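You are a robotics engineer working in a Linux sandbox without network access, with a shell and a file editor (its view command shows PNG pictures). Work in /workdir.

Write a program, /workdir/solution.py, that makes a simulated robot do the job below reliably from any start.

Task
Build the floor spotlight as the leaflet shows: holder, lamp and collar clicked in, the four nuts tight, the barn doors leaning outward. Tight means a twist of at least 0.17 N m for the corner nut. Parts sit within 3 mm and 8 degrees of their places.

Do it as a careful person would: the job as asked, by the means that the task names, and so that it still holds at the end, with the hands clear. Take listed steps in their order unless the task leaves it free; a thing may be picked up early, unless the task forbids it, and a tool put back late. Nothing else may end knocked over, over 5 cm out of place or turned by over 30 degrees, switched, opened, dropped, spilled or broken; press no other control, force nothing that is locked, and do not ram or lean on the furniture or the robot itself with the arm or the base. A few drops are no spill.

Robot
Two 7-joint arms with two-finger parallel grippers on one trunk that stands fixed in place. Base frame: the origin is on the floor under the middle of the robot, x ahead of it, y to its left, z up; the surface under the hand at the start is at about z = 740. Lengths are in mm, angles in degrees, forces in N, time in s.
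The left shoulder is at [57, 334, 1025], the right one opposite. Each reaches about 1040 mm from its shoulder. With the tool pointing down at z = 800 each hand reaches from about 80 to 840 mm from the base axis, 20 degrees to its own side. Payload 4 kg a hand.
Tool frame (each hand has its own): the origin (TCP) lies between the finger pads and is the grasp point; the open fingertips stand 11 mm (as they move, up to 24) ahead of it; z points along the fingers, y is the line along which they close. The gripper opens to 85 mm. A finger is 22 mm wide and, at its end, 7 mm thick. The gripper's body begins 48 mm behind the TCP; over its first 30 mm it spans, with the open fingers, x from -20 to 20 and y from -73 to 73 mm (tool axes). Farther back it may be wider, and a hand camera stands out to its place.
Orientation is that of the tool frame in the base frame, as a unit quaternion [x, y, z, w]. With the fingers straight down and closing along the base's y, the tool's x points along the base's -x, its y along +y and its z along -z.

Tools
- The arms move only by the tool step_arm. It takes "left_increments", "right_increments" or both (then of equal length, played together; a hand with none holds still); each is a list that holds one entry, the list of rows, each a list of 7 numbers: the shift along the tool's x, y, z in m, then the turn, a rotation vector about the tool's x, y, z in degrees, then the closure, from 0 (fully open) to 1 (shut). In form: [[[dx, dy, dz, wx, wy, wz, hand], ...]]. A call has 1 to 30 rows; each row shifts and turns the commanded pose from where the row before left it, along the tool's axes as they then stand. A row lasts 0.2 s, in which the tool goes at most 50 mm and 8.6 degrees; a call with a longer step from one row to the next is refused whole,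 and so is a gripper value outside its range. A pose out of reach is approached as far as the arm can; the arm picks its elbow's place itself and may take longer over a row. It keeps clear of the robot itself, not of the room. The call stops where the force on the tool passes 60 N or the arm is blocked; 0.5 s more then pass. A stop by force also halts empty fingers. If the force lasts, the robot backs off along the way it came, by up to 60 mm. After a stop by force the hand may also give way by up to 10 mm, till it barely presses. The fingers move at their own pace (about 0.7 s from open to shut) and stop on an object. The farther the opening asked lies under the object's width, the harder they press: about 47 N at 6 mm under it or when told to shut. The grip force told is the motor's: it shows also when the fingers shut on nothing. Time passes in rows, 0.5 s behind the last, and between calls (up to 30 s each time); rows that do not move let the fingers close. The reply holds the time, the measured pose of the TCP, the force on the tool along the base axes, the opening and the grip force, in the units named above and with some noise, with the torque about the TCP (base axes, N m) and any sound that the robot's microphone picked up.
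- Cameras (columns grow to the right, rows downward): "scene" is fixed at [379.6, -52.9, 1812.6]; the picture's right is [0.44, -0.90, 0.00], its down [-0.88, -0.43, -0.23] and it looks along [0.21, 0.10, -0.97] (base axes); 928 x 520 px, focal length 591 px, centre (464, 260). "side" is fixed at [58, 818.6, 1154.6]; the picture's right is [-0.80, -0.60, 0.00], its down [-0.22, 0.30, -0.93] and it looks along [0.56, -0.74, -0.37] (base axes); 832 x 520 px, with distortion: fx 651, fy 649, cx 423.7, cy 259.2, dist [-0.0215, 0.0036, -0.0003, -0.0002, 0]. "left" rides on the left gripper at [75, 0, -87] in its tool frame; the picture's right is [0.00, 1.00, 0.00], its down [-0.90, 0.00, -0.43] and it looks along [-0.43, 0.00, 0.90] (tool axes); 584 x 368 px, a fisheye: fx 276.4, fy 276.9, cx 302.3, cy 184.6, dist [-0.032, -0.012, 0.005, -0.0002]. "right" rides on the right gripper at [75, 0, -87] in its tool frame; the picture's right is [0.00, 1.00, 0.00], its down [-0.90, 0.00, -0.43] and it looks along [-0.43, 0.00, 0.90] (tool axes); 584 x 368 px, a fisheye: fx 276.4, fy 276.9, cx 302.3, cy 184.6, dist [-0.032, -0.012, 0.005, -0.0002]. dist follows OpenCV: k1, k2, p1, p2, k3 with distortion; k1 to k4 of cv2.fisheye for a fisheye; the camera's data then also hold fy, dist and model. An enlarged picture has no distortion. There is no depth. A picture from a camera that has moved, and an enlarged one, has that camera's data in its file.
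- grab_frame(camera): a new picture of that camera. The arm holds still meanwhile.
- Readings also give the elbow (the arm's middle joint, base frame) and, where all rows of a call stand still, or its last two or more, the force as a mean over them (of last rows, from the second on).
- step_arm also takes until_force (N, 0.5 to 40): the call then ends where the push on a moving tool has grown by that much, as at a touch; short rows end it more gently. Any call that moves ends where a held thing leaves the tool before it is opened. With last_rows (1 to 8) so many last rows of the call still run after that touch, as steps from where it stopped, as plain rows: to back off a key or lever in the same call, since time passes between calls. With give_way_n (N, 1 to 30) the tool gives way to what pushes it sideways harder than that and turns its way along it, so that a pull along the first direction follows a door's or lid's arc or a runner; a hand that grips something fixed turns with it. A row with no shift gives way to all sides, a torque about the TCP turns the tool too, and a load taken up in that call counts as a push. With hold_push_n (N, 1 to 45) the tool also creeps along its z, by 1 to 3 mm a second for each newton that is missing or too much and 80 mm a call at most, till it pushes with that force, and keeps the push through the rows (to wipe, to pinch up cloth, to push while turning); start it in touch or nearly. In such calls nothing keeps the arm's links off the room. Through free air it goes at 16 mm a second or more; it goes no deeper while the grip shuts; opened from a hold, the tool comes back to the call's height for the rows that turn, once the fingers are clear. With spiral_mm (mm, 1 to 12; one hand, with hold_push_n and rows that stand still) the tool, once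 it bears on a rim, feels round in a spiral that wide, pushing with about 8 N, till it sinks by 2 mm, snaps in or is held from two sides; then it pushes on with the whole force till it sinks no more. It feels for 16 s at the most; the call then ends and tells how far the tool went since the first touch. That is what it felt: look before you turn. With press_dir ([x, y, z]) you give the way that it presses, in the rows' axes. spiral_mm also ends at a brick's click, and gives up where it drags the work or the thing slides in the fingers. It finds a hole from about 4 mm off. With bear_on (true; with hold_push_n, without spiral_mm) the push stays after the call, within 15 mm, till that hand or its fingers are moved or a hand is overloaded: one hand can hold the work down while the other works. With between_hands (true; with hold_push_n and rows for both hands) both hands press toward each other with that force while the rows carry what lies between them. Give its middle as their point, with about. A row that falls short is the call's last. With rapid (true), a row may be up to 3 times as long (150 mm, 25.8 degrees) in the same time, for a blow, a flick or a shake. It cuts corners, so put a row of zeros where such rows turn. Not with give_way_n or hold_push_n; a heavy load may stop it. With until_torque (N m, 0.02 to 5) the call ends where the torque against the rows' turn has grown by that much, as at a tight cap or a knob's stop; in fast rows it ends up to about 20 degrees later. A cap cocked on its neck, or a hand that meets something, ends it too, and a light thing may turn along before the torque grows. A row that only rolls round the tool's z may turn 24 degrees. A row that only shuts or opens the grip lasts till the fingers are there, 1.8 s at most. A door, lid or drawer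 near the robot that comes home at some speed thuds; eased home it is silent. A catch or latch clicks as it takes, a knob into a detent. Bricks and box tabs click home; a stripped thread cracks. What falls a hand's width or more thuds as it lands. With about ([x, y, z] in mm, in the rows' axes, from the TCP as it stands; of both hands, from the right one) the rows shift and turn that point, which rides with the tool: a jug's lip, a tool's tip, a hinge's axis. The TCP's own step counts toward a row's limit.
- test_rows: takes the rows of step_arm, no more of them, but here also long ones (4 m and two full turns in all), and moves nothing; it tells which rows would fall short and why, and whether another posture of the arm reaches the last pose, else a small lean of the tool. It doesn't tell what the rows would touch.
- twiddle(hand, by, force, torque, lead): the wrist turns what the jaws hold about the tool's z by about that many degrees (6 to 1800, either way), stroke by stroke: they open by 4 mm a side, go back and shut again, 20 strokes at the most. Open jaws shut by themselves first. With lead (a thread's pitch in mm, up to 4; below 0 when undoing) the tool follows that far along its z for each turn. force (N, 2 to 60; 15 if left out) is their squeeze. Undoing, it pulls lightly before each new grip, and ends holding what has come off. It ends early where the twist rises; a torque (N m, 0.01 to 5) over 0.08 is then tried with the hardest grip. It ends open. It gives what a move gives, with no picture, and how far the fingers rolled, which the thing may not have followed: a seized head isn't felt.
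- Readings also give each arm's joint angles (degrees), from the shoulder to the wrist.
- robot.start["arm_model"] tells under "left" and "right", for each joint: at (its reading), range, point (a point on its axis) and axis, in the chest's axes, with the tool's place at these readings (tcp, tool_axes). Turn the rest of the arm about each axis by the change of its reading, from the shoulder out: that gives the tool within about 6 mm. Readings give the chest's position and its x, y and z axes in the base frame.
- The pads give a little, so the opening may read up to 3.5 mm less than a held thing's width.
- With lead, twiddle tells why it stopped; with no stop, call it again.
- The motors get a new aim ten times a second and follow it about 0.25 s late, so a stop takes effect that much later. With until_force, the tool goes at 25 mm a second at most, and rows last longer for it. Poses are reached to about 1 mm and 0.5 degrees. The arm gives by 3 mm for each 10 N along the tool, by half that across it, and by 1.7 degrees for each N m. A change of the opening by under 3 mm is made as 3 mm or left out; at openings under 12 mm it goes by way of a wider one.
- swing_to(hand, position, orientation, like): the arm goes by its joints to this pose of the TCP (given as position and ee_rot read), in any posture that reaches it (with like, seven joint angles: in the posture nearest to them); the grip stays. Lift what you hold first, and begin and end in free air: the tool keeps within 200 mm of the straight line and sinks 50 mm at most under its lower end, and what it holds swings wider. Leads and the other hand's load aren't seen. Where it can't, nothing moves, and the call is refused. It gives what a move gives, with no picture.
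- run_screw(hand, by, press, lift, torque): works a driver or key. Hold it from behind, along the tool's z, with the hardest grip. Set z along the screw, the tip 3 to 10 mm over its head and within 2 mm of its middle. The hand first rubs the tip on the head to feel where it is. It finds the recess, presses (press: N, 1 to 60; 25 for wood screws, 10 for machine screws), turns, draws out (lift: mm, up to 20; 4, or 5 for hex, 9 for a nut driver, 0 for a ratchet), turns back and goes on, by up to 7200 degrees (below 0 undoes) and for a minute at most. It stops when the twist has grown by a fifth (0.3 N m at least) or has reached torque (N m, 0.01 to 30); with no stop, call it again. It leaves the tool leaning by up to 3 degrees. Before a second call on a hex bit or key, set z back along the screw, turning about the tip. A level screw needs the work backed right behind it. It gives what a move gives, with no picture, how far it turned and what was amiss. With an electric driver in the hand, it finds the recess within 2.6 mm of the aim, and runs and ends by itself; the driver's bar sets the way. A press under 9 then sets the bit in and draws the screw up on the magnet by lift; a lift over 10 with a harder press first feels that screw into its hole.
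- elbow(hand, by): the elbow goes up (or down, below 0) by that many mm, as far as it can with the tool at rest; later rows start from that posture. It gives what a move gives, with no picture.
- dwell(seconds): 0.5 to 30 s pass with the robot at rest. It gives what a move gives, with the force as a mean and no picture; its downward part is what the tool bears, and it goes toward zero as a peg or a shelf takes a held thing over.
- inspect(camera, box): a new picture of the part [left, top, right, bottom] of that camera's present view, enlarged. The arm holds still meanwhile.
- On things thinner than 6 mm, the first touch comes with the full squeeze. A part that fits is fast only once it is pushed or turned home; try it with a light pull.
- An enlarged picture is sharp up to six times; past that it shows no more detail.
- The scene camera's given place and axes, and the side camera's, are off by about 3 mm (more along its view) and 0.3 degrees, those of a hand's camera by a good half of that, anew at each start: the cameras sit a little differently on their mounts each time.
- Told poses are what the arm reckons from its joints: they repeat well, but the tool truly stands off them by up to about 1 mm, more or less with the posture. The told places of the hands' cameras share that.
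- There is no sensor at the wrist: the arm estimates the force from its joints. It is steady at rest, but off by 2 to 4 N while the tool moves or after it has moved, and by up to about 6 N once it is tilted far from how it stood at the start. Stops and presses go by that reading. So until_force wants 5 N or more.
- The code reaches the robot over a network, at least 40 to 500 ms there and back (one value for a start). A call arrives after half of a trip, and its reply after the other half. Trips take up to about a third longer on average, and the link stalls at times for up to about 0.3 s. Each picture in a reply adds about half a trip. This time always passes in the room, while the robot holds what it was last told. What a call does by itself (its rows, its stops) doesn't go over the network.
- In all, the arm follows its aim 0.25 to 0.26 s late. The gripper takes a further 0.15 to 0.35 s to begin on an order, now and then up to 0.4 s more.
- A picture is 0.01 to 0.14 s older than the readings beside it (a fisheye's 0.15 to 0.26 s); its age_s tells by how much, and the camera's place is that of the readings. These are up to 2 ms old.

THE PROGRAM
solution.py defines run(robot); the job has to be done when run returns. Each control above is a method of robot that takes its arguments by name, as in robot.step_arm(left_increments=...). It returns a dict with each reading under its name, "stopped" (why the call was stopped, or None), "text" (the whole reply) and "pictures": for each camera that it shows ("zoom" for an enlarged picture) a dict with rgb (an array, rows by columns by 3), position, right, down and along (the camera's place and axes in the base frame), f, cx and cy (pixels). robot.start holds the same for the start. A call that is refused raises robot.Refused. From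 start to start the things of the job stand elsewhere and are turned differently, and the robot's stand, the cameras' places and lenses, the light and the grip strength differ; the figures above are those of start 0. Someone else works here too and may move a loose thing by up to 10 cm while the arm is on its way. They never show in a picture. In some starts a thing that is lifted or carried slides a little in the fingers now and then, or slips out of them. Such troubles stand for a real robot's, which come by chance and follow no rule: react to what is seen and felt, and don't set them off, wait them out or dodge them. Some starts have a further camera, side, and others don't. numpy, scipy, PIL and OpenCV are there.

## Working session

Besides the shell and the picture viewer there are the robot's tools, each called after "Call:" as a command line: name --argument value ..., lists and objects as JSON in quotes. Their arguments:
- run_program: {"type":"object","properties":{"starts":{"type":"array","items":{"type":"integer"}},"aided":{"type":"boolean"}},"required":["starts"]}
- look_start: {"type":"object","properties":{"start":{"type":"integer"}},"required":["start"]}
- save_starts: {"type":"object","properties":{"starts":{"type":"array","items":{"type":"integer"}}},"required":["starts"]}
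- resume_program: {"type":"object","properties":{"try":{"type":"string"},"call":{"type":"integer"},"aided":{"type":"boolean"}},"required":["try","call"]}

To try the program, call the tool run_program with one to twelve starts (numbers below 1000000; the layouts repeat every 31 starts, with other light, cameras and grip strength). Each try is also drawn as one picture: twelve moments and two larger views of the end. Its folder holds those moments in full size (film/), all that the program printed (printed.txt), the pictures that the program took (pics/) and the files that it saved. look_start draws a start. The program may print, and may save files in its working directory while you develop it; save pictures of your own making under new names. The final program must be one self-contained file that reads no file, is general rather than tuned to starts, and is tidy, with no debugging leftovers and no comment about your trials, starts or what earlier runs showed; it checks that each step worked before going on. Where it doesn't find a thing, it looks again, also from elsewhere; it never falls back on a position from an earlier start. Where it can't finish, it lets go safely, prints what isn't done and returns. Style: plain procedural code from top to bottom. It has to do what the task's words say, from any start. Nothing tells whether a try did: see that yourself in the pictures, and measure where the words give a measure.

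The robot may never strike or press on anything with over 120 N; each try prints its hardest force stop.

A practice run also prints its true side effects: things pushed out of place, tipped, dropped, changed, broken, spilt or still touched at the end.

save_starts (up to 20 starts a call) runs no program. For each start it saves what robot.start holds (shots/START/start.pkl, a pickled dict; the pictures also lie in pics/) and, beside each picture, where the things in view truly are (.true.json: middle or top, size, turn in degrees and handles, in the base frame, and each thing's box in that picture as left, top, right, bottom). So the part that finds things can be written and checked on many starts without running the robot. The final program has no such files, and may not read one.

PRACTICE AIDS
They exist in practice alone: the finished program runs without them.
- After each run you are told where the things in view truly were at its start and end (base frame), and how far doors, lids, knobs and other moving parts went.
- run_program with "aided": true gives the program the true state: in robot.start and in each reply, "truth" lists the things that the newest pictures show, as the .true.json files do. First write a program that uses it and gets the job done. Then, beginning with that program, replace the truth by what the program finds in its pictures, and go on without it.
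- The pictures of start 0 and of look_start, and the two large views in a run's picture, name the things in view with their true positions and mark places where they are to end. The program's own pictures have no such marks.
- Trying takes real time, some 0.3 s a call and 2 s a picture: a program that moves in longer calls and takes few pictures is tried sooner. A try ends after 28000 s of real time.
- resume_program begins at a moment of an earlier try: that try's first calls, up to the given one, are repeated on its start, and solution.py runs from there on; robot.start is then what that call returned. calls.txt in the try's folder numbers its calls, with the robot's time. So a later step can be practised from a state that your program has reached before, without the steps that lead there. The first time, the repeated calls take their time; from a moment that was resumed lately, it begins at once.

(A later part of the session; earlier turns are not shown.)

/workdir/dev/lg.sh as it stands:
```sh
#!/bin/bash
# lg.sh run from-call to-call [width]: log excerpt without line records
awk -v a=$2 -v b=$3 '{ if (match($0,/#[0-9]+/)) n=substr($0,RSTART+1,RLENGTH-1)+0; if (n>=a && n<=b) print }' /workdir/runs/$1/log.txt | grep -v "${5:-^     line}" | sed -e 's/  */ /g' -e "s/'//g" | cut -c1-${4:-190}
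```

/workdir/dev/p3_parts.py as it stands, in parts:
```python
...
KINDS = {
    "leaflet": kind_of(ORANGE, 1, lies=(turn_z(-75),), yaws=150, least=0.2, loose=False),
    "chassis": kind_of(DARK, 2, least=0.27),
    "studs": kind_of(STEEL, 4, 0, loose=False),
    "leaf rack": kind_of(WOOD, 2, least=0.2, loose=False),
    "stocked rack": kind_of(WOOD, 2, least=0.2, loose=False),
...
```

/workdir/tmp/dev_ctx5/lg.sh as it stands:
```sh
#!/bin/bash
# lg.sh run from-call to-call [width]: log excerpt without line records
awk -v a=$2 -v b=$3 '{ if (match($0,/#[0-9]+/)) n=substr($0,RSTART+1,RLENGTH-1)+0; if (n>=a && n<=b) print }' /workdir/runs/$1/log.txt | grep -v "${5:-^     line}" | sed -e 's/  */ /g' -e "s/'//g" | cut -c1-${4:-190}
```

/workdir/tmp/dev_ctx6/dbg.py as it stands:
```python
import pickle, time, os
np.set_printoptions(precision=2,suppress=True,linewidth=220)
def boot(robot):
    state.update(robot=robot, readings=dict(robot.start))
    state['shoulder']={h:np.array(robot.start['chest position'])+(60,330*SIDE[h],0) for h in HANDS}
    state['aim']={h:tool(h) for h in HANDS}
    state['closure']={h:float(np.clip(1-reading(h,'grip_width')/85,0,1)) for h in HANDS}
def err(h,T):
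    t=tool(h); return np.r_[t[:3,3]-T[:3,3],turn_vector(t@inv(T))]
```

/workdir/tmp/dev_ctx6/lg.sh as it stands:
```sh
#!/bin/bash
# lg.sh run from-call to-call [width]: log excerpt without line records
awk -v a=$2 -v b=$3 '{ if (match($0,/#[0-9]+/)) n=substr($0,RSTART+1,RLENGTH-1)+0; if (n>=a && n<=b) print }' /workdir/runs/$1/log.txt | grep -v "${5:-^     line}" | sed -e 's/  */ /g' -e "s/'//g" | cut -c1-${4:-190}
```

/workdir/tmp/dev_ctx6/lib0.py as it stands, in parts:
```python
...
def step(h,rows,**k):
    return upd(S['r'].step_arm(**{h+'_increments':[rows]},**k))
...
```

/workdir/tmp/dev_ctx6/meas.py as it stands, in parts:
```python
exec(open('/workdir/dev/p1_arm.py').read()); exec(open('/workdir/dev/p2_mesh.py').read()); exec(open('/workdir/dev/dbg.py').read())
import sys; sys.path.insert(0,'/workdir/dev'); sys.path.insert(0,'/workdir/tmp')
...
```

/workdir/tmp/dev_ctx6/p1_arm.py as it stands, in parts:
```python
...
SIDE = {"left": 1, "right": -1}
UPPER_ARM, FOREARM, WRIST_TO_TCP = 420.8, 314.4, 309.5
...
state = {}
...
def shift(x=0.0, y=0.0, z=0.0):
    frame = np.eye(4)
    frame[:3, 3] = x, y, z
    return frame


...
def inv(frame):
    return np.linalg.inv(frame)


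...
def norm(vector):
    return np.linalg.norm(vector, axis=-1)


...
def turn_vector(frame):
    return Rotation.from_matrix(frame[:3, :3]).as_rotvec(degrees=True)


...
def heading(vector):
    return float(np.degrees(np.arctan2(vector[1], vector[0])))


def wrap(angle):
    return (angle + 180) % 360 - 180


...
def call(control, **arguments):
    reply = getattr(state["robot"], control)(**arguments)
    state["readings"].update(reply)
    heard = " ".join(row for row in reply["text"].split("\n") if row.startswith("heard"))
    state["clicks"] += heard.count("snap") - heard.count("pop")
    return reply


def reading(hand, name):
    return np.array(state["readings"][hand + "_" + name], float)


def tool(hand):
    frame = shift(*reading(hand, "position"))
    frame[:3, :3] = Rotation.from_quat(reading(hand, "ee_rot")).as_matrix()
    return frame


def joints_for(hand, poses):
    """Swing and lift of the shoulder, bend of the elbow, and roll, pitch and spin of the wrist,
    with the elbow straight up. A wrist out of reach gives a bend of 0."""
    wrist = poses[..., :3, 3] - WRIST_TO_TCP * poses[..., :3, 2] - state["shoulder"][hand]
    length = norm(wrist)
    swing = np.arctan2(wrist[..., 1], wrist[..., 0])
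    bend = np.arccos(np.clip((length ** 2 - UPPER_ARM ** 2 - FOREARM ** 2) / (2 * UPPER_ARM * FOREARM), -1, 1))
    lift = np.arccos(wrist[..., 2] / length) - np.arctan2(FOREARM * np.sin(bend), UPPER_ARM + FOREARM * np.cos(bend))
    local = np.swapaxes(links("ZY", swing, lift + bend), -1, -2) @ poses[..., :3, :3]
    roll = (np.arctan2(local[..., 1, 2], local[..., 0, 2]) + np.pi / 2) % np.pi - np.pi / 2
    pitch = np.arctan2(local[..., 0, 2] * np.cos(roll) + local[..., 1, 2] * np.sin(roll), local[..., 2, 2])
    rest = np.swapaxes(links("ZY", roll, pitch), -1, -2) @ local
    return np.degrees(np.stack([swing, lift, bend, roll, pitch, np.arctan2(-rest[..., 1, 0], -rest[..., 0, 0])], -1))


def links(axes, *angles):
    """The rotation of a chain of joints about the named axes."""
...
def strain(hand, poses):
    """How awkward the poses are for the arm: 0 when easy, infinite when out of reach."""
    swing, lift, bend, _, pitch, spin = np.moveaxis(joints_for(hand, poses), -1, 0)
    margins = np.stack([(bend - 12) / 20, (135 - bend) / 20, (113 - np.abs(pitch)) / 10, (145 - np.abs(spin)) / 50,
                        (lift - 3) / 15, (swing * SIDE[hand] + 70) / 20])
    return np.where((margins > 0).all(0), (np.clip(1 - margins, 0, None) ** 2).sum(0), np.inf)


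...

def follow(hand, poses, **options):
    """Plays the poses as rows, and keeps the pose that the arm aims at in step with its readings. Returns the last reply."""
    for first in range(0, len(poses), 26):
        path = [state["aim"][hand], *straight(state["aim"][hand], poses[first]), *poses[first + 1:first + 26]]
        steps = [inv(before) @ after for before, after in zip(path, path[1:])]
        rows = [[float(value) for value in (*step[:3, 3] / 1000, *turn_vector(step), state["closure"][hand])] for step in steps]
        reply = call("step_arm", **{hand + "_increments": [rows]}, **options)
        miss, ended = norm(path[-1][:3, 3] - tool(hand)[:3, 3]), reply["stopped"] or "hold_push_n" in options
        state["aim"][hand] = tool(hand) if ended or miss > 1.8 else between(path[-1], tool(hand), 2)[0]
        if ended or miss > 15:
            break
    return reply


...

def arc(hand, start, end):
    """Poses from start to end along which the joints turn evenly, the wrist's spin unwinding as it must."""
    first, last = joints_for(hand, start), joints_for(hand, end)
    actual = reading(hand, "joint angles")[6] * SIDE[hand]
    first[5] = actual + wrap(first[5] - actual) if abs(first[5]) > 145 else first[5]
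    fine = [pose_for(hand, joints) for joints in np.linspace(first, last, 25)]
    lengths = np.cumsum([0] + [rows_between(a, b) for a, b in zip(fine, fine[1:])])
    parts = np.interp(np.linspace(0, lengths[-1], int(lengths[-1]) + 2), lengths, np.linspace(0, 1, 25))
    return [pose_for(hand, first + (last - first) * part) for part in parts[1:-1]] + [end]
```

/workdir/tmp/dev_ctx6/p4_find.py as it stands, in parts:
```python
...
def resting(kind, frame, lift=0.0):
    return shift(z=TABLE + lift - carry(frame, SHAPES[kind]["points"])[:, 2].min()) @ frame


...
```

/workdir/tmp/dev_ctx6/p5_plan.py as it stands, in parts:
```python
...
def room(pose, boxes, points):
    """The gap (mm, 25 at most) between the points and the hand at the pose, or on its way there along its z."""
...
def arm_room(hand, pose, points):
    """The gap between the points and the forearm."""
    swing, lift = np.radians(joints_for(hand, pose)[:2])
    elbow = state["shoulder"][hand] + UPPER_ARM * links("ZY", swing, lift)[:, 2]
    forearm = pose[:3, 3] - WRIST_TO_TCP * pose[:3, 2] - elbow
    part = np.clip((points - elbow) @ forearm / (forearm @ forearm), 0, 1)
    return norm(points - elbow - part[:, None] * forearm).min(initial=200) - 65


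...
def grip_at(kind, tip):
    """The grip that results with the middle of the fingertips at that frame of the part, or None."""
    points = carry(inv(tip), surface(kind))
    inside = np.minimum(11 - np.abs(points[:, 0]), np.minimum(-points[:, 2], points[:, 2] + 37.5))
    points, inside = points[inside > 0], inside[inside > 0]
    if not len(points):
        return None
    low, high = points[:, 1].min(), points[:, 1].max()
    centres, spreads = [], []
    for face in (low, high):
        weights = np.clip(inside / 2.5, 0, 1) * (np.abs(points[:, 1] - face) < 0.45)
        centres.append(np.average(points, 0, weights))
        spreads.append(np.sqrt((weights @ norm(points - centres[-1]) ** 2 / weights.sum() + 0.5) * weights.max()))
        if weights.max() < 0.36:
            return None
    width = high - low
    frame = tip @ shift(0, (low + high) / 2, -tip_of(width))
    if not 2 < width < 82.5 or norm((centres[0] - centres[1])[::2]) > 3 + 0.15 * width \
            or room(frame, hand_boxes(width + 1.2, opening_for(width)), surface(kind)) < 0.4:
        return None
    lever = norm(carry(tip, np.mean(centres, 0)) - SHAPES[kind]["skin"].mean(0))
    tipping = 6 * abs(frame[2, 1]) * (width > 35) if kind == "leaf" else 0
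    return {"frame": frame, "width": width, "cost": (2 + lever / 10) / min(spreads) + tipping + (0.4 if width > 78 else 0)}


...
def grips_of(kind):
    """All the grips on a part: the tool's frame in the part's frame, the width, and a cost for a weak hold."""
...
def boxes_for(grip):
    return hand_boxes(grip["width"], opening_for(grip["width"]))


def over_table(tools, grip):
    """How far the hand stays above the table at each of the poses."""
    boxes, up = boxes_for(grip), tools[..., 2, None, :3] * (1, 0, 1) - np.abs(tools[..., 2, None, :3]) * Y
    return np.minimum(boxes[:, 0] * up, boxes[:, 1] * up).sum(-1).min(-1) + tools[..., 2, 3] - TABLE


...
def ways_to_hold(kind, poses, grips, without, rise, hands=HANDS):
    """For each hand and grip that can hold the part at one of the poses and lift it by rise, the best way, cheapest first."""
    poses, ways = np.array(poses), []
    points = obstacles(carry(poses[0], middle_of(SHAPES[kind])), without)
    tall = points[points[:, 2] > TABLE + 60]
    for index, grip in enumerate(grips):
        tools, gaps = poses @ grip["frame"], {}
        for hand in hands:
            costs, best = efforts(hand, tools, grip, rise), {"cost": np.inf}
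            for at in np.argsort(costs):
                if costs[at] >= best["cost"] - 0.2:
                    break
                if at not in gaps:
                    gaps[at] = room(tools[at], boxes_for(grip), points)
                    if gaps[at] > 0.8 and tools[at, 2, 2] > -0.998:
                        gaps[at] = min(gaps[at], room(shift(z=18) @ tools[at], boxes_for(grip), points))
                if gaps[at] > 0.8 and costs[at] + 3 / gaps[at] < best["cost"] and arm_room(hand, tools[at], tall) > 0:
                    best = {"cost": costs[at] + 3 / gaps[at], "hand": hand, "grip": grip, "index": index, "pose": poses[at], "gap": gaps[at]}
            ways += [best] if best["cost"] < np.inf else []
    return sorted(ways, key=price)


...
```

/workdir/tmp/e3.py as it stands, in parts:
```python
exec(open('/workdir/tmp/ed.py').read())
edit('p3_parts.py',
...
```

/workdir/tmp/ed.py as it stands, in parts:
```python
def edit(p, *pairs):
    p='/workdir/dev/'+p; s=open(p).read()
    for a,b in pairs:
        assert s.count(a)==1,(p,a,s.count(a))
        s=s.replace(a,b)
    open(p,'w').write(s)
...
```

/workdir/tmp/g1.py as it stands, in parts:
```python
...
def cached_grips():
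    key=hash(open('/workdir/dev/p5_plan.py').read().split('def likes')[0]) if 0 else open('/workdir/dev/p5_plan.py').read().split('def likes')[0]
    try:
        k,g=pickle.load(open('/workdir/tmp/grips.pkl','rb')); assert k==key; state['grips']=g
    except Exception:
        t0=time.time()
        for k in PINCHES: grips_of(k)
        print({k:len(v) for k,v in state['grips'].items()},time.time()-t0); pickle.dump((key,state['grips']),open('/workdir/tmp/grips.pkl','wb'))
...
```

```bash
cd /workdir && dev/lg.sh 030_start21 872 925 250 | grep -v "truth off" | head -50; cat dev/p2_mesh.py | sed -n 95,190p
```

```text
 #875 t1517 step_arm {until_force: 10} [697.0 -88.8 909.3] F [-2.1 0.4 -1.1] w 82.1 
 locate mount 0.67 at [697.2 -89.7 861.1] moved [0.0 -0.3 0.3] [0.0 0.0 0.1] o0877_189.jpg 0.1s
 locate collar 0.83 at [697.2 -89.7 899.9] moved [0.3 -0.3 0.0] [-0.0 -0.0 0.0] o0877_190.jpg 0.1s
 > feel_in #877 t1518 real2596
 #879 t1521 step_arm {until_force: 8} [697.4 -89.0 894.5] F [-3.0 1.8 -0.9] w 82.1 
 #881 t1524 step_arm {until_force: 6} [697.4 -89.2 885.7] F [-2.0 2.6 1.1] w 82.1 stopped in row 11 (right hand): the force on the tool changed by as much as was asked; the commanded pose now lies on the rows line, as far along as the tool got
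 > check_seat #883 t1527 real2613
 locate mount 0.74 at [697.3 -89.6 861.0] moved [0.1 0.1 -0.1] [0.0 -0.0 0.0] o0885_191.jpg 0.1s
 locate collar 0.77 at [697.5 -90.0 875.9] moved [0.2 -0.4 0.7] [0.2 0.3 0.0] o0885_192.jpg 0.0s
 locate collar 0.76 at [697.5 -90.0 875.9] moved [-0.1 0.1 -0.6] [0.1 0.1 -0.0] o0885_193.jpg 0.0s
STEP 14 collar #885
 > click_in #885 t1528 real2614
 travel right [697.3 -89.5 927.5] ways 2 lack 0 err [-0.2 0.0 0.9] [0.1 -0.2 0.1] q3 -43 5s
 locate mount 0.69 at [698.1 -89.7 861.2] moved [0.8 -0.1 0.3] [0.0 -0.0 -0.2] o0889_194.jpg 0.1s
 locate collar 0.81 at [698.1 -89.8 876.1] moved [-0.1 -0.2 0.6] [-0.1 0.0 0.3] o0891_195.jpg 0.1s
 #895 t1541 step_arm {until_force: 6} [698.2 -89.8 907.8] F [-0.6 0.6 1.6] w 56.5 stopped in row 5 (right hand): the force on the tool changed by as much as was asked; the commanded pose now lies on the rows line, as far along as the tool got
 #896 t1542 step_arm {hold_push_n: 12.0} [698.4 -89.6 907.3] F [-1.4 0.2 11.8] w 57.2 
 #897 t1545 step_arm {hold_push_n: 12.0} [696.2 -89.3 905.4] F [-4.4 0.4 9.7] w 53.6 
 #898 t1546 step_arm {hold_push_n: 18.0} [698.7 -89.5 901.1] F [-4.0 -0.4 14.7] w 54.7 heard: snap
STEP 14 collar #900
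STEP 15 filter #900
 plan 2.5 first:left lean17 w4 gap21 gc0.8 last:left lean17 w4 gap6 gc0.8 0.3s
 travel right [197.0 -706.0 960.0] ways 1 lack 0 err [-0.7 1.0 0.4] [-0.3 -0.1 -0.2] q3 -16 6s
 #905 t1574 swing_to {hand: left, position: [514.1040109221017, -104.28699830800433, 875.8962109315547], like: [50.764563478783295, 45.42103669307693, 0.0, 72.6966939118346, 17.871331860090702, 54.28324375494065, -69.2567386770217], orientation: [0.9
 travel left [514.1 -104.3 875.9] ways 1 lack 0 err [0.5 -0.4 0.2] [-0.1 0.1 -0.1] q3 1 16s
 > refine #905 t1574 real2698
 locate filter 0.80 at [551.0 -126.6 751.4] moved [-2.8 -2.2 -0.6] [0.1 0.0 -0.0] o0907_196.jpg 0.1s
STEP 15 filter #907
 plan -0.5 first:left lean17 w4 gap20 gc0.8 last:left lean17 w4 gap6 gc0.8 0.3s
 > pick_up #907 t1575 real2700
 travel left [531.5 -103.7 808.4] ways 1 lack 0 err [0.1 0.7 -0.3] [-0.2 0.1 0.1] q3 2 1s
 locate filter 0.83 at [551.0 -126.3 751.2] moved [-0.0 0.3 -0.2] [-0.0 -0.1 0.0] o0911_197.jpg 0.1s
 #913 t1582 step_arm {until_force: 8} [539.8 -102.2 779.2] F [-1.3 -0.7 -0.8] w 13.0 
 shut left 4.0 F [-1.3 -0.4 -0.7]
 locate filter 0.76 at [551.7 -126.1 792.4] moved [0.4 -0.4 0.6] [-0.3 1.1 -0.4] o0917_198.jpg 0.1s
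STEP 15 filter #917
 plan 0.0 last:left lean18 w4 gap5 gc0.8 0.0s
 > put_home #917 t1586 real2710
 travel left [690.2 -63.7 940.1] ways 2 lack 0 err [0.0 0.4 -0.8] [0.0 0.3 0.2] q3 -2 4s
 locate filter 0.80 at [698.6 -89.3 912.0] moved [0.5 0.1 -0.2] [0.6 -0.1 0.2] o0920_199.jpg 0.1s
 locate mount 0.21 at [696.2 -90.7 861.3] moved [-1.9 -1.0 0.0] [0.0 -0.0 3.6] o0922_200.jpg 0.1s
 locate mount 0.28 at [697.0 -90.4 861.2] moved [-1.1 -0.7 -0.0] [0.0 0.0 0.1] o0922_201.jpg 0.2s
 locate chassis 0.18 at [703.0 -94.3 805.7] moved [5.1 -4.8 -0.0] [0.0 0.0 -1.1] o0922_202.jpg 0.1s
 locate chassis 0.26 at [690.9 -119.8 805.7] moved [-7.0 -30.3 -0.0] [0.0 -0.0 15.6] o0922_203.jpg 0.1s
 > find_chassis #922 t1592 real2720
 > survey #922 t1592 real2720
 travel left [197.0 706.0 960.0] ways 1 lack 0 err [0.2 -0.3 0.6] [0.0 -0.3 0.3] q3 13 8s
 !! put_home the chassis is not where it was
    return chosen


# ---------------------------------------------------------------- fitting a shape to pictures

def camera_pose(data):
    frame = shift(*data["position"])
    frame[:3, :3] = Rotation.from_matrix(np.c_[data["right"], data["down"], data["along"]]).as_matrix()
    return frame


def as_picture(data, correction=np.eye(4)):
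    return {"image": cv2.GaussianBlur(data["rgb"].astype(np.float32), (0, 0), 0.9), "f": data["f"],
            "centre": np.array([data["cx"], data["cy"]]) - 0.5, "pose": camera_pose(data) @ correction}


def project(picture, points):
    local = carry(inv(picture["pose"]), points)
    return picture["f"] * local[..., :2] / np.maximum(local[..., 2:], 1.0) + picture["centre"]


def sample(image, pixels):
    flat = pixels.reshape(len(pixels), -1, 2).astype(np.float32)
    values = cv2.remap(image, flat, None, cv2.INTER_LINEAR, borderMode=cv2.BORDER_REPLICATE)
    return values.reshape(*pixels.shape[:-1], -1)


def measure_edges(picture, points, tangents, reach):
    """For each edge point: the offsets (mm) and strengths of the picture's edges beside it,
    and the direction in space along which the offsets count."""
    pixels = project(picture, points)
    along = project(picture, points + tangents * 0.1) - pixels
    rays = points - picture["pose"][:3, 3]
    sideways = unit(np.cross(rays, tangents))
    foreshortened = norm(np.cross(unit(rays), tangents)) < 0.25
    along = unit(along)
    across = along[:, ::-1] * (-1, 1)
    scale = ((project(picture, points + sideways * 0.1) - pixels) * across).sum(1) * 10
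    steps = int(reach * np.median(np.abs(scale))) + 4
    offsets = np.arange(-steps, steps + 1)
    spots = pixels[:, None, None] + offsets[None, :, None, None] * across[:, None, None] \
        + np.array([-2.5, 0, 2.5])[None, None, :, None] * along[:, None, None]
    profile = sample(picture["image"], spots).mean(2)
    slope = norm(profile[:, 2:] - profile[:, :-2])
    before, here, after = slope[:, :-2], slope[:, 1:-1], slope[:, 2:]
    contrast = (here - 1.5) / (profile[:, 2:-2].mean(2) + 25)
    strength = np.where((here > before) & (here >= after), np.clip(contrast, 0, None), 0)
    strength = strength ** 2 / (strength ** 2 + 0.07 ** 2) * ~foreshortened[:, None]
    place = offsets[2:-2] + 0.5 * (after - before) / np.maximum(2 * here - before - after, 1e-6)
    best = np.argsort(-strength, axis=1)[:, :5]
    found = np.take_along_axis(np.clip(place, -steps, steps), best, 1) / np.where(np.abs(scale) < 1e-3, 1, scale)[:, None]
    return found, np.take_along_axis(strength, best, 1), sideways


def nudged(pose, pivot, change):
    """The pose shifted by change[:3] and turned about the pivot by change[3:], in base axes."""
    return shift(*(pivot + change[:3])) @ turn(change[3:]) @ shift(*-pivot) @ pose


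def fit(shape, pose, pictures, play, blockers=(), widths=(1.5, 0.7, 0.3), axes=np.eye(3), prior=None):
    """Moves the pose till the shape's edges lie on the pictures' edges.

    play: how far the pose is expected to lie off the prior, along and about the given axes (mm, degrees).
    Returns the pose and the share of the edges that were found."""
    prior = pose if prior is None else prior
    middle = middle_of(shape)
    basis = np.kron(np.eye(2), axes)
    stiffness = basis @ np.diag(1 / np.square(play)) @ basis.T
    score = 0.0
    for width in widths:
        pivot, parts = carry(pose, middle), []
        for picture in pictures:
            chosen = visible_edges(shape, pose, picture, blockers)
            if len(chosen) > 5:
                points = carry(pose, shape["points"][chosen])
                found, strength, sideways = measure_edges(picture, points, shape["tangents"][chosen] @ pose[:3, :3].T, 3 * width)
                grain = norm(points - picture["pose"][:3, 3]) / picture["f"]
                parts.append((found, strength, np.c_[sideways, np.radians(np.cross(points - pivot, sideways))], grain))
        if not parts:
            return pose, 0.0
        found, strength, jacobian, grain = (np.concatenate(column) for column in zip(*parts))
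        strayed = np.r_[pivot - carry(prior, middle), turn_vector(pose @ inv(prior))]
        change = np.zeros(6)
        for spread in np.geomspace(width, width * 0.45, 6):
            spreads = np.hypot(spread, 0.5 * grain)[:, None]
            misses = found - (jacobian @ change)[:, None]
            likely = strength * np.exp(-0.5 * (misses / spreads) ** 2)
            weights = likely / (likely.sum(1, keepdims=True) + 0.15) / (8 * spreads ** 2)
            normal = jacobian.T @ (jacobian * weights.sum(1, keepdims=True))
            change = np.linalg.solve(normal + stiffness, jacobian.T @ (weights * found).sum(1) - stiffness @ strayed)
        pose = nudged(pose, pivot, change)
        misses = (found - (jacobian @ change)[:, None]) / np.hypot(0.3, 0.8 * grain)[:, None]
        score = float((strength * np.exp(-0.5 * misses ** 2)).max(1).sum() / max(len(found), 25))
    return pose, score
```

```bash
cd /workdir && cp -r dev tmp/dev_ctx7 && cat tmp/ed.py && cat > tmp/e7.py <<'E'
exec(open('/workdir/tmp/ed.py').read())
edit('p1_arm.py',
('''    with the elbow straight up. A wrist out of reach gives a bend of 0."""''','''    with the elbow straight up. A wrist out of reach gives a bend of 0. The pitch is below 0 only where the roll would be too great."""'''),
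('''    roll = (np.arctan2(local[..., 1, 2], local[..., 0, 2]) + np.pi / 2) % np.pi - np.pi / 2
''','''    roll = np.arctan2(local[..., 1, 2], local[..., 0, 2])
    roll = roll - np.pi * np.sign(roll) * (np.abs(roll) > np.radians(125))
'''),
('''    swing, lift, bend, _, pitch, spin = np.moveaxis(joints_for(hand, poses), -1, 0)
    margins = np.stack([(bend - 12) / 20, (135 - bend) / 20, (113 - np.abs(pitch)) / 10, (145 - np.abs(spin)) / 50,
                        (lift - 3) / 15, (swing * SIDE[hand] + 70) / 20])
    return np.where((margins > 0).all(0), (np.clip(1 - margins, 0, None) ** 2).sum(0), np.inf)
''','''    swing, lift, bend, roll, pitch, spin = np.moveaxis(joints_for(hand, poses), -1, 0)
    margins = np.stack([(swing * SIDE[hand] + 70) / 20, (lift - 3) / 15, (bend - 12) / 20, (138 - bend) / 22, (150 - np.abs(roll)) / 60,
                        np.maximum(pitch / 25, 0.01), (113 - np.abs(pitch)) / 15, (166 - np.abs(spin)) / 75])
    return np.where((margins > 0).all(0), (np.clip(1 - margins, 0, None) ** 2).sum(0) + np.maximum(np.abs(spin) - 135, 0) / 10, np.inf)
'''),
('''def follow(hand, poses, **options):''','''def rows_for(hand, path):
    steps = [inv(before) @ after for before, after in zip(path, path[1:])]
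    return {hand + "_increments": [[np.r_[step[:3, 3] / 1000, turn_vector(step), state["closure"][hand]].tolist() for step in steps]]}


def can_follow(hand, poses):
    """Whether the arm gets through the poses from the posture that it has."""
    return "every row is in reach" in call("test_rows", **rows_for(hand, [state["aim"][hand], *poses[::-1 - len(poses) // 30][::-1]]))["text"]


def follow(hand, poses, **options):'''),
('''        steps = [inv(before) @ after for before, after in zip(path, path[1:])]
        rows = [[float(value) for value in (*step[:3, 3] / 1000, *turn_vector(step), state["closure"][hand])] for step in steps]
        reply = call("step_arm", **{hand + "_increments": [rows]}, **options)
''','''        reply = call("step_arm", **rows_for(hand, path), **options)
'''),
('''def arc(hand, start, end):
    """Poses from start to end along which the joints turn evenly, the wrist's spin unwinding as it must."""
    first, last = joints_for(hand, start), joints_for(hand, end)
    actual = reading(hand, "joint angles")[6] * SIDE[hand]
    first[5] = actual + wrap(first[5] - actual) if abs(first[5]) > 145 else first[5]
''','''def elbow_for(hand, pose):
    return state["shoulder"][hand] + UPPER_ARM * links("ZY", *np.radians(joints_for(hand, pose)[:2]))[:, 2]


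def raise_elbow(hand):
    """Brings the elbow back up, where the plans take it to be."""
    if reading(hand, "elbow")[2] < elbow_for(hand, tool(hand))[2] - 12:
        call("elbow", hand=hand, by=200)
        state["aim"][hand] = tool(hand)


def arc(hand, start, end):
    """Poses from start to end along which the joints turn evenly, the wrist unwinding from how it now stands."""
    first, last = joints_for(hand, start), joints_for(hand, end)
    actual = reading(hand, "joint angles")[4:] * (SIDE[hand], 1, SIDE[hand])
    first[3:] = actual + min((wrap(wrist - actual) for wrist in (first[3:], first[3:] * (1, -1, 1) + (180, 0, 180))), key=norm)
'''))
edit('p5_plan.py',
('''    swing, lift = np.radians(joints_for(hand, pose)[:2])
    elbow = state["shoulder"][hand] + UPPER_ARM * links("ZY", swing, lift)[:, 2]
''','''    elbow = elbow_for(hand, pose)
'''),
('''                    gaps[at] = room(tools[at], boxes_for(grip), points)
                    if gaps[at] > 0.8 and tools[at, 2, 2] > -0.998:
                        gaps[at] = min(gaps[at], room(shift(z=18) @ tools[at], boxes_for(grip), points))
''','''                    gaps[at] = 25
                    for height in np.linspace(0, rise, 2 + int(rise // 25)) if tools[at, 2, 2] > -0.9995 else (0,):
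                        if gaps[at] > 0.8:
                            gaps[at] = min(gaps[at], room(shift(z=height) @ tools[at], boxes_for(grip), points))
'''))
E
python3 tmp/e7.py
```

```text
def edit(p, *pairs):
    p='/workdir/dev/'+p; s=open(p).read()
    for a,b in pairs:
        assert s.count(a)==1,(p,a,s.count(a))
        s=s.replace(a,b)
    open(p,'w').write(s)
def swap(p, start, end, new):
    p='/workdir/dev/'+p; s=open(p).read(); i=s.index(start); j=s.index(end,i+1) if end else len(s); open(p,'w').write(s[:i]+new+s[j:])
```

```bash
cd /workdir && export OMP_NUM_THREADS=1 OPENBLAS_NUM_THREADS=1; cat > tmp/e7.py <<'E'
exec(open('/workdir/tmp/ed.py').read())
edit('p5_plan.py',
('''        if weights.max() < 0.36:
            return None
    width = high - low
''','''        if weights.max() < (1 if kind == "leaf" and high - low > 36 else 0.36):
            return None
    width, skew = high - low, norm((centres[0] - centres[1])[::2])
'''),
('''    if not 2 < width < 82.5 or norm((centres[0] - centres[1])[::2]) > 3 + 0.15 * width \\
            or room(frame''','''    if not 2 < width < 82.5 or skew > 2 + 0.3 * width or room(frame'''),
('''    tipping = 6 * abs(frame[2, 1]) * (width > 35) if kind == "leaf" else 0
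''',''),
('''/ min(spreads) + tipping + (0.4''','''/ min(spreads) + 8 * skew / (width + 5) + (0.4'''))
E
python3 tmp/e7.py; cat > tmp/a6.py <<'E'
__name__='x'
exec(open('/workdir/tmp/g1.py').read())
for kind in ('leaf','lamp'):
  for lie in KINDS[kind]['lies']:
    P=resting(kind,lie); tab={}
    for g in grips_of(kind):
        t=P@g['frame']
        if over_table(t,g)>-0.3 and t[2,2]<0:
            if t[0,1]<-1e-6: continue
            tab.setdefault(round(heading(t[:3,1])),[]).append((round(np.degrees(np.arcsin(t[2,0]))),g['cost'],g['width']))
    print(kind,lie[2,:3])
    for y in sorted(tab):
        best={}
        for l,c,w in sorted(tab[y],key=lambda r:-r[1]): best[l]=(c,w)
        print('  ',y,' '.join('%d:%.1f/%.0f'%(l,*best[l]) for l in sorted(best)))
E
python3 tmp/a6.py
```

```text
{'holder': 176, 'reflector': 154, 'ring': 154, 'lens': 154, 'nut': 176, 'lamp': 518, 'louvred panel': 186, 'plain panel': 186, 'mount': 22, 'collar': 148, 'filter': 176, 'leaf': 732} 4.098928451538086
leaf [ 0.    0.91 -0.41]
   -40 -20:12.6/30
   -30 -35:10.3/32
   -20 -35:10.3/32 0:6.1/31 48:9.4/31
   -10 -35:4.2/31 -20:4.5/31 0:2.8/31 20:3.0/31 35:3.2/31 48:4.0/31 58:4.4/31
   0 -45:2.1/30 -35:1.4/30 -30:1.9/30 -20:1.4/30 -17:1.5/30 -8:1.1/30 -6:1.8/30 0:1.3/30 8:1.3/30 17:1.4/30 20:1.2/30 30:1.5/30 35:1.2/30 45:1.5/30 48:1.3/30 58:1.4/30 60:1.5/30
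   10 -35:4.0/31 -20:4.4/31 0:2.8/31 20:2.9/31 35:3.5/31 48:4.0/31 58:4.4/31
   20 -35:10.3/32 0:6.7/31 48:9.4/31
   30 -35:9.4/32
   40 -20:12.6/30
leaf [ 0.   -0.96  0.29]
   -10 -35:5.5/31 -20:6.5/31 0:3.9/31 48:7.9/31 58:6.3/31
   0 -37:1.8/30 -35:1.6/56 -24:1.8/30 -20:1.5/30 -15:1.3/30 -7:1.3/30 0:1.2/30 1:1.4/30 10:1.6/30 23:2.4/30 35:1.8/30 38:1.8/30 48:1.4/57 53:2.1/30 58:1.4/56
   10 -35:5.4/31 -20:6.5/31 0:3.9/31 48:7.9/31 58:6.3/31
lamp [0. 1. 0.]
   -90 -35:1.4/43 -20:1.3/43 0:1.2/43 20:1.3/43 35:1.4/43 48:1.4/43 58:1.4/43
   -80 -35:1.6/44 -20:1.6/44 0:1.6/44 20:1.6/44 35:1.6/44 48:1.6/44 58:1.6/44
   -70 -35:3.0/43 -20:3.0/43 0:2.7/40 20:2.8/40 35:3.0/43 48:3.0/40 58:3.0/43
   -60 -35:3.2/40 -20:4.1/28 0:4.2/40 20:4.1/41 35:3.1/40 48:3.2/40 58:3.3/40
   -50 -20:5.6/27 0:4.7/27 20:5.5/27 58:5.4/27
   -40 -20:4.0/26 0:3.1/16 20:7.3/25 48:6.1/25
   -30 -20:4.3/20 0:3.1/14 35:4.9/15
   -20 0:4.2/15 48:4.9/16 58:6.2/19
   -10 -35:3.4/16 -20:2.6/16 0:2.6/16 20:3.4/14 35:3.3/13 48:3.8/14 58:2.7/16
   0 -35:0.7/15 -20:0.4/15 0:0.4/15 20:0.5/15 35:0.7/15 48:0.7/15 58:0.6/15
   10 -35:2.7/16 -20:2.4/16 0:2.5/16 20:3.5/14 35:3.3/13 48:3.7/14 58:2.5/16
   20 -20:5.1/18 0:4.7/18 20:5.3/14 48:6.3/16
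   30 -20:5.0/20 0:3.0/15 20:5.2/18 35:6.5/15 58:5.4/18
   40 0:4.0/26 48:5.1/25
   50 -20:5.5/27 0:4.9/27 20:5.3/27 58:5.1/27
   60 -35:3.2/40 -20:4.2/40 0:4.6/41 20:4.1/41 35:3.1/40 48:3.4/40 58:3.6/40
   70 -35:2.9/43 -20:2.9/43 0:2.4/40 20:2.8/40 35:2.9/43 48:3.0/43 58:2.9/43
   80 -35:1.6/44 -20:1.6/44 0:1.5/44 20:1.6/44 35:1.6/44 48:1.6/44 58:1.6/44
   90 -35:1.4/43 -20:1.3/43 0:1.2/43 20:1.3/43 35:1.4/43 48:1.4/43 58:1.4/43
```

```bash
cd /workdir && wc -l dev/*.py && cat dev/p1_arm.py
```

```text
     9 dev/dbg.py
    25 dev/e1.py
    46 dev/e2.py
    66 dev/e3.py
    34 dev/e4.py
    16 dev/e5.py
    23 dev/e6.py
   100 dev/harness.py
    24 dev/kin_test.py
    80 dev/lib0.py
    47 dev/meas.py
    12 dev/mont.py
   198 dev/old_p1_arm.py
   221 dev/p1_arm.py
   188 dev/p2_mesh.py
   157 dev/p3_parts.py
   286 dev/p4_find.py
   324 dev/p5_plan.py
   124 dev/p6_see.py
   141 dev/p7_move.py
   270 dev/p8_job.py
   388 dev/p9_seat.py
  2779 total
import cv2
import numpy as np
from scipy import ndimage
from scipy.spatial.transform import Rotation

TABLE = 740.0
HANDS = ("left", "right")
SIDE = {"left": 1, "right": -1}
UPPER_ARM, FOREARM, WRIST_TO_TCP = 420.8, 314.4, 309.5
X, Y, Z = np.eye(3)
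CROSS = {"Y": np.cross(np.eye(3), Y), "Z": np.cross(np.eye(3), Z)}

state = {}


# ---------------------------------------------------------------- frames (4 x 4, mm and degrees)

def shift(x=0.0, y=0.0, z=0.0):
    frame = np.eye(4)
    frame[:3, 3] = x, y, z
    return frame


def turn(vector):
    frame = np.eye(4)
    frame[:3, :3] = cv2.Rodrigues(np.radians(np.asarray(vector, float)))[0]
    return frame


def turn_x(angle):
    return turn(X * angle)


def turn_y(angle):
    return turn(Y * angle)


def turn_z(angle):
    return turn(Z * angle)


def inv(frame):
    return np.linalg.inv(frame)


def carry(frame, points):
    return np.asarray(points, float) @ frame[:3, :3].T + frame[:3, 3]


def norm(vector):
    return np.linalg.norm(vector, axis=-1)


def unit(vector):
    return vector / np.maximum(norm(vector), 1e-9)[..., None]


def turn_vector(frame):
    return Rotation.from_matrix(frame[:3, :3]).as_rotvec(degrees=True)


def angle_between(a, b):
    return float(np.degrees(np.arctan2(norm(np.cross(a, b)), np.dot(a, b))))


def turn_onto(a, b):
    """The shortest turn that takes direction a to direction b."""
    return turn(unit(np.cross(a, b)) * angle_between(a, b))


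def placed(frame, position):
    frame = frame.copy()
    frame[:3, 3] = position
    return frame


def heading(vector):
    return float(np.degrees(np.arctan2(vector[1], vector[0])))


def wrap(angle):
    return (angle + 180) % 360 - 180


DOWN = turn_y(180)


# ---------------------------------------------------------------- the arms

def call(control, **arguments):
    reply = getattr(state["robot"], control)(**arguments)
    state["readings"].update(reply)
    heard = " ".join(row for row in reply["text"].split("\n") if row.startswith("heard"))
    state["clicks"] += heard.count("snap") - heard.count("pop")
    return reply


def reading(hand, name):
    return np.array(state["readings"][hand + "_" + name], float)


def tool(hand):
    frame = shift(*reading(hand, "position"))
    frame[:3, :3] = Rotation.from_quat(reading(hand, "ee_rot")).as_matrix()
    return frame


def joints_for(hand, poses):
    """Swing and lift of the shoulder, bend of the elbow, and roll, pitch and spin of the wrist,
    with the elbow straight up. A wrist out of reach gives a bend of 0. The pitch is below 0 only where the roll would be too great."""
    wrist = poses[..., :3, 3] - WRIST_TO_TCP * poses[..., :3, 2] - state["shoulder"][hand]
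    length = norm(wrist)
    swing = np.arctan2(wrist[..., 1], wrist[..., 0])
    bend = np.arccos(np.clip((length ** 2 - UPPER_ARM ** 2 - FOREARM ** 2) / (2 * UPPER_ARM * FOREARM), -1, 1))
    lift = np.arccos(wrist[..., 2] / length) - np.arctan2(FOREARM * np.sin(bend), UPPER_ARM + FOREARM * np.cos(bend))
    local = np.swapaxes(links("ZY", swing, lift + bend), -1, -2) @ poses[..., :3, :3]
    roll = np.arctan2(local[..., 1, 2], local[..., 0, 2])
    roll = roll - np.pi * np.sign(roll) * (np.abs(roll) > np.radians(125))
    pitch = np.arctan2(local[..., 0, 2] * np.cos(roll) + local[..., 1, 2] * np.sin(roll), local[..., 2, 2])
    rest = np.swapaxes(links("ZY", roll, pitch), -1, -2) @ local
    return np.degrees(np.stack([swing, lift, bend, roll, pitch, np.arctan2(-rest[..., 1, 0], -rest[..., 0, 0])], -1))


def links(axes, *angles):
    """The rotation of a chain of joints about the named axes."""
    rotation = np.eye(3)
    for axis, angle in zip(axes, angles):
        cross, angle = CROSS[axis], np.asarray(angle)[..., None, None]
        rotation = rotation @ (np.eye(3) + np.sin(angle) * cross + (1 - np.cos(angle)) * (cross @ cross))
    return rotation


def pose_for(hand, joints):
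    swing, lift, bend, roll, pitch, spin = np.radians(joints)
    upper, fore, pose = links("ZY", swing, lift), links("ZY", swing, lift + bend), np.eye(4)
    pose[:3, :3] = fore @ links("ZYZ", roll, pitch, spin + np.pi)
    return placed(pose, state["shoulder"][hand] + UPPER_ARM * upper[:, 2] + FOREARM * fore[:, 2] + WRIST_TO_TCP * pose[:3, 2])


def strain(hand, poses):
    """How awkward the poses are for the arm: 0 when easy, infinite when out of reach."""
    swing, lift, bend, roll, pitch, spin = np.moveaxis(joints_for(hand, poses), -1, 0)
    margins = np.stack([(swing * SIDE[hand] + 70) / 20, (lift - 3) / 15, (bend - 12) / 20, (138 - bend) / 22, (150 - np.abs(roll)) / 60,
                        np.maximum(pitch / 25, 0.01), (113 - np.abs(pitch)) / 15, (166 - np.abs(spin)) / 75])
    return np.where((margins > 0).all(0), (np.clip(1 - margins, 0, None) ** 2).sum(0) + np.maximum(np.abs(spin) - 135, 0) / 10, np.inf)


def between(start, end, count):
    """Poses along the straight way from start to end, the start left out."""
    vector = turn_vector(inv(start) @ end)
    return [placed(start @ turn(vector * part), start[:3, 3] * (1 - part) + end[:3, 3] * part)
            for part in np.arange(1, count + 1) / count]


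def rows_between(start, end, stride=46.0):
    return max(norm(end[:3, 3] - start[:3, 3]) / stride, norm(turn_vector(inv(start) @ end)) / 8)


def straight(start, end, stride=46.0):
    return between(start, end, int(rows_between(start, end, stride)) + 1)


def rows_for(hand, path):
    steps = [inv(before) @ after for before, after in zip(path, path[1:])]
    return {hand + "_increments": [[np.r_[step[:3, 3] / 1000, turn_vector(step), state["closure"][hand]].tolist() for step in steps]]}


def can_follow(hand, poses):
    """Whether the arm gets through the poses from the posture that it has."""
    return "every row is in reach" in call("test_rows", **rows_for(hand, [state["aim"][hand], *poses[::-1 - len(poses) // 30][::-1]]))["text"]


def follow(hand, poses, **options):
    """Plays the poses as rows, and keeps the pose that the arm aims at in step with its readings. Returns the last reply."""
    for first in range(0, len(poses), 26):
        path = [state["aim"][hand], *straight(state["aim"][hand], poses[first]), *poses[first + 1:first + 26]]
        reply = call("step_arm", **rows_for(hand, path), **options)
        miss, ended = norm(path[-1][:3, 3] - tool(hand)[:3, 3]), reply["stopped"] or "hold_push_n" in options
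        state["aim"][hand] = tool(hand) if ended or miss > 1.8 else between(path[-1], tool(hand), 2)[0]
        if ended or miss > 15:
            break
    return reply


def line(hand, pose, stride=46.0, **options):
    return follow(hand, straight(state["aim"][hand], pose, stride), **options)


def set_grip(hand, width):
    state["closure"][hand] = float(np.clip(1 - width / 85, 0, 1))
    follow(hand, [state["aim"][hand]])
    return float(reading(hand, "grip_width"))


def swing(hand, pose):
    like = np.insert(joints_for(hand, pose), 2, 0) * [-SIDE[hand], 1, 1, 1, SIDE[hand], 1, SIDE[hand]]
    reply = call("swing_to", hand=hand, position=pose[:3, 3].tolist(), like=like.tolist(),
                 orientation=Rotation.from_matrix(pose[:3, :3]).as_quat().tolist())
    state["aim"][hand] = tool(hand) if reply["stopped"] else pose


def elbow_for(hand, pose):
    return state["shoulder"][hand] + UPPER_ARM * links("ZY", *np.radians(joints_for(hand, pose)[:2]))[:, 2]


def raise_elbow(hand):
    """Brings the elbow back up, where the plans take it to be."""
    if reading(hand, "elbow")[2] < elbow_for(hand, tool(hand))[2] - 12:
        call("elbow", hand=hand, by=200)
        state["aim"][hand] = tool(hand)


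def arc(hand, start, end):
    """Poses from start to end along which the joints turn evenly, the wrist unwinding from how it now stands."""
    first, last = joints_for(hand, start), joints_for(hand, end)
    actual = reading(hand, "joint angles")[4:] * (SIDE[hand], 1, SIDE[hand])
    first[3:] = actual + min((wrap(wrist - actual) for wrist in (first[3:], first[3:] * (1, -1, 1) + (180, 0, 180))), key=norm)
    fine = [pose_for(hand, joints) for joints in np.linspace(first, last, 25)]
    lengths = np.cumsum([0] + [rows_between(a, b) for a, b in zip(fine, fine[1:])])
    parts = np.interp(np.linspace(0, lengths[-1], int(lengths[-1]) + 2), lengths, np.linspace(0, 1, 25))
    return [pose_for(hand, first + (last - first) * part) for part in parts[1:-1]] + [end]
```

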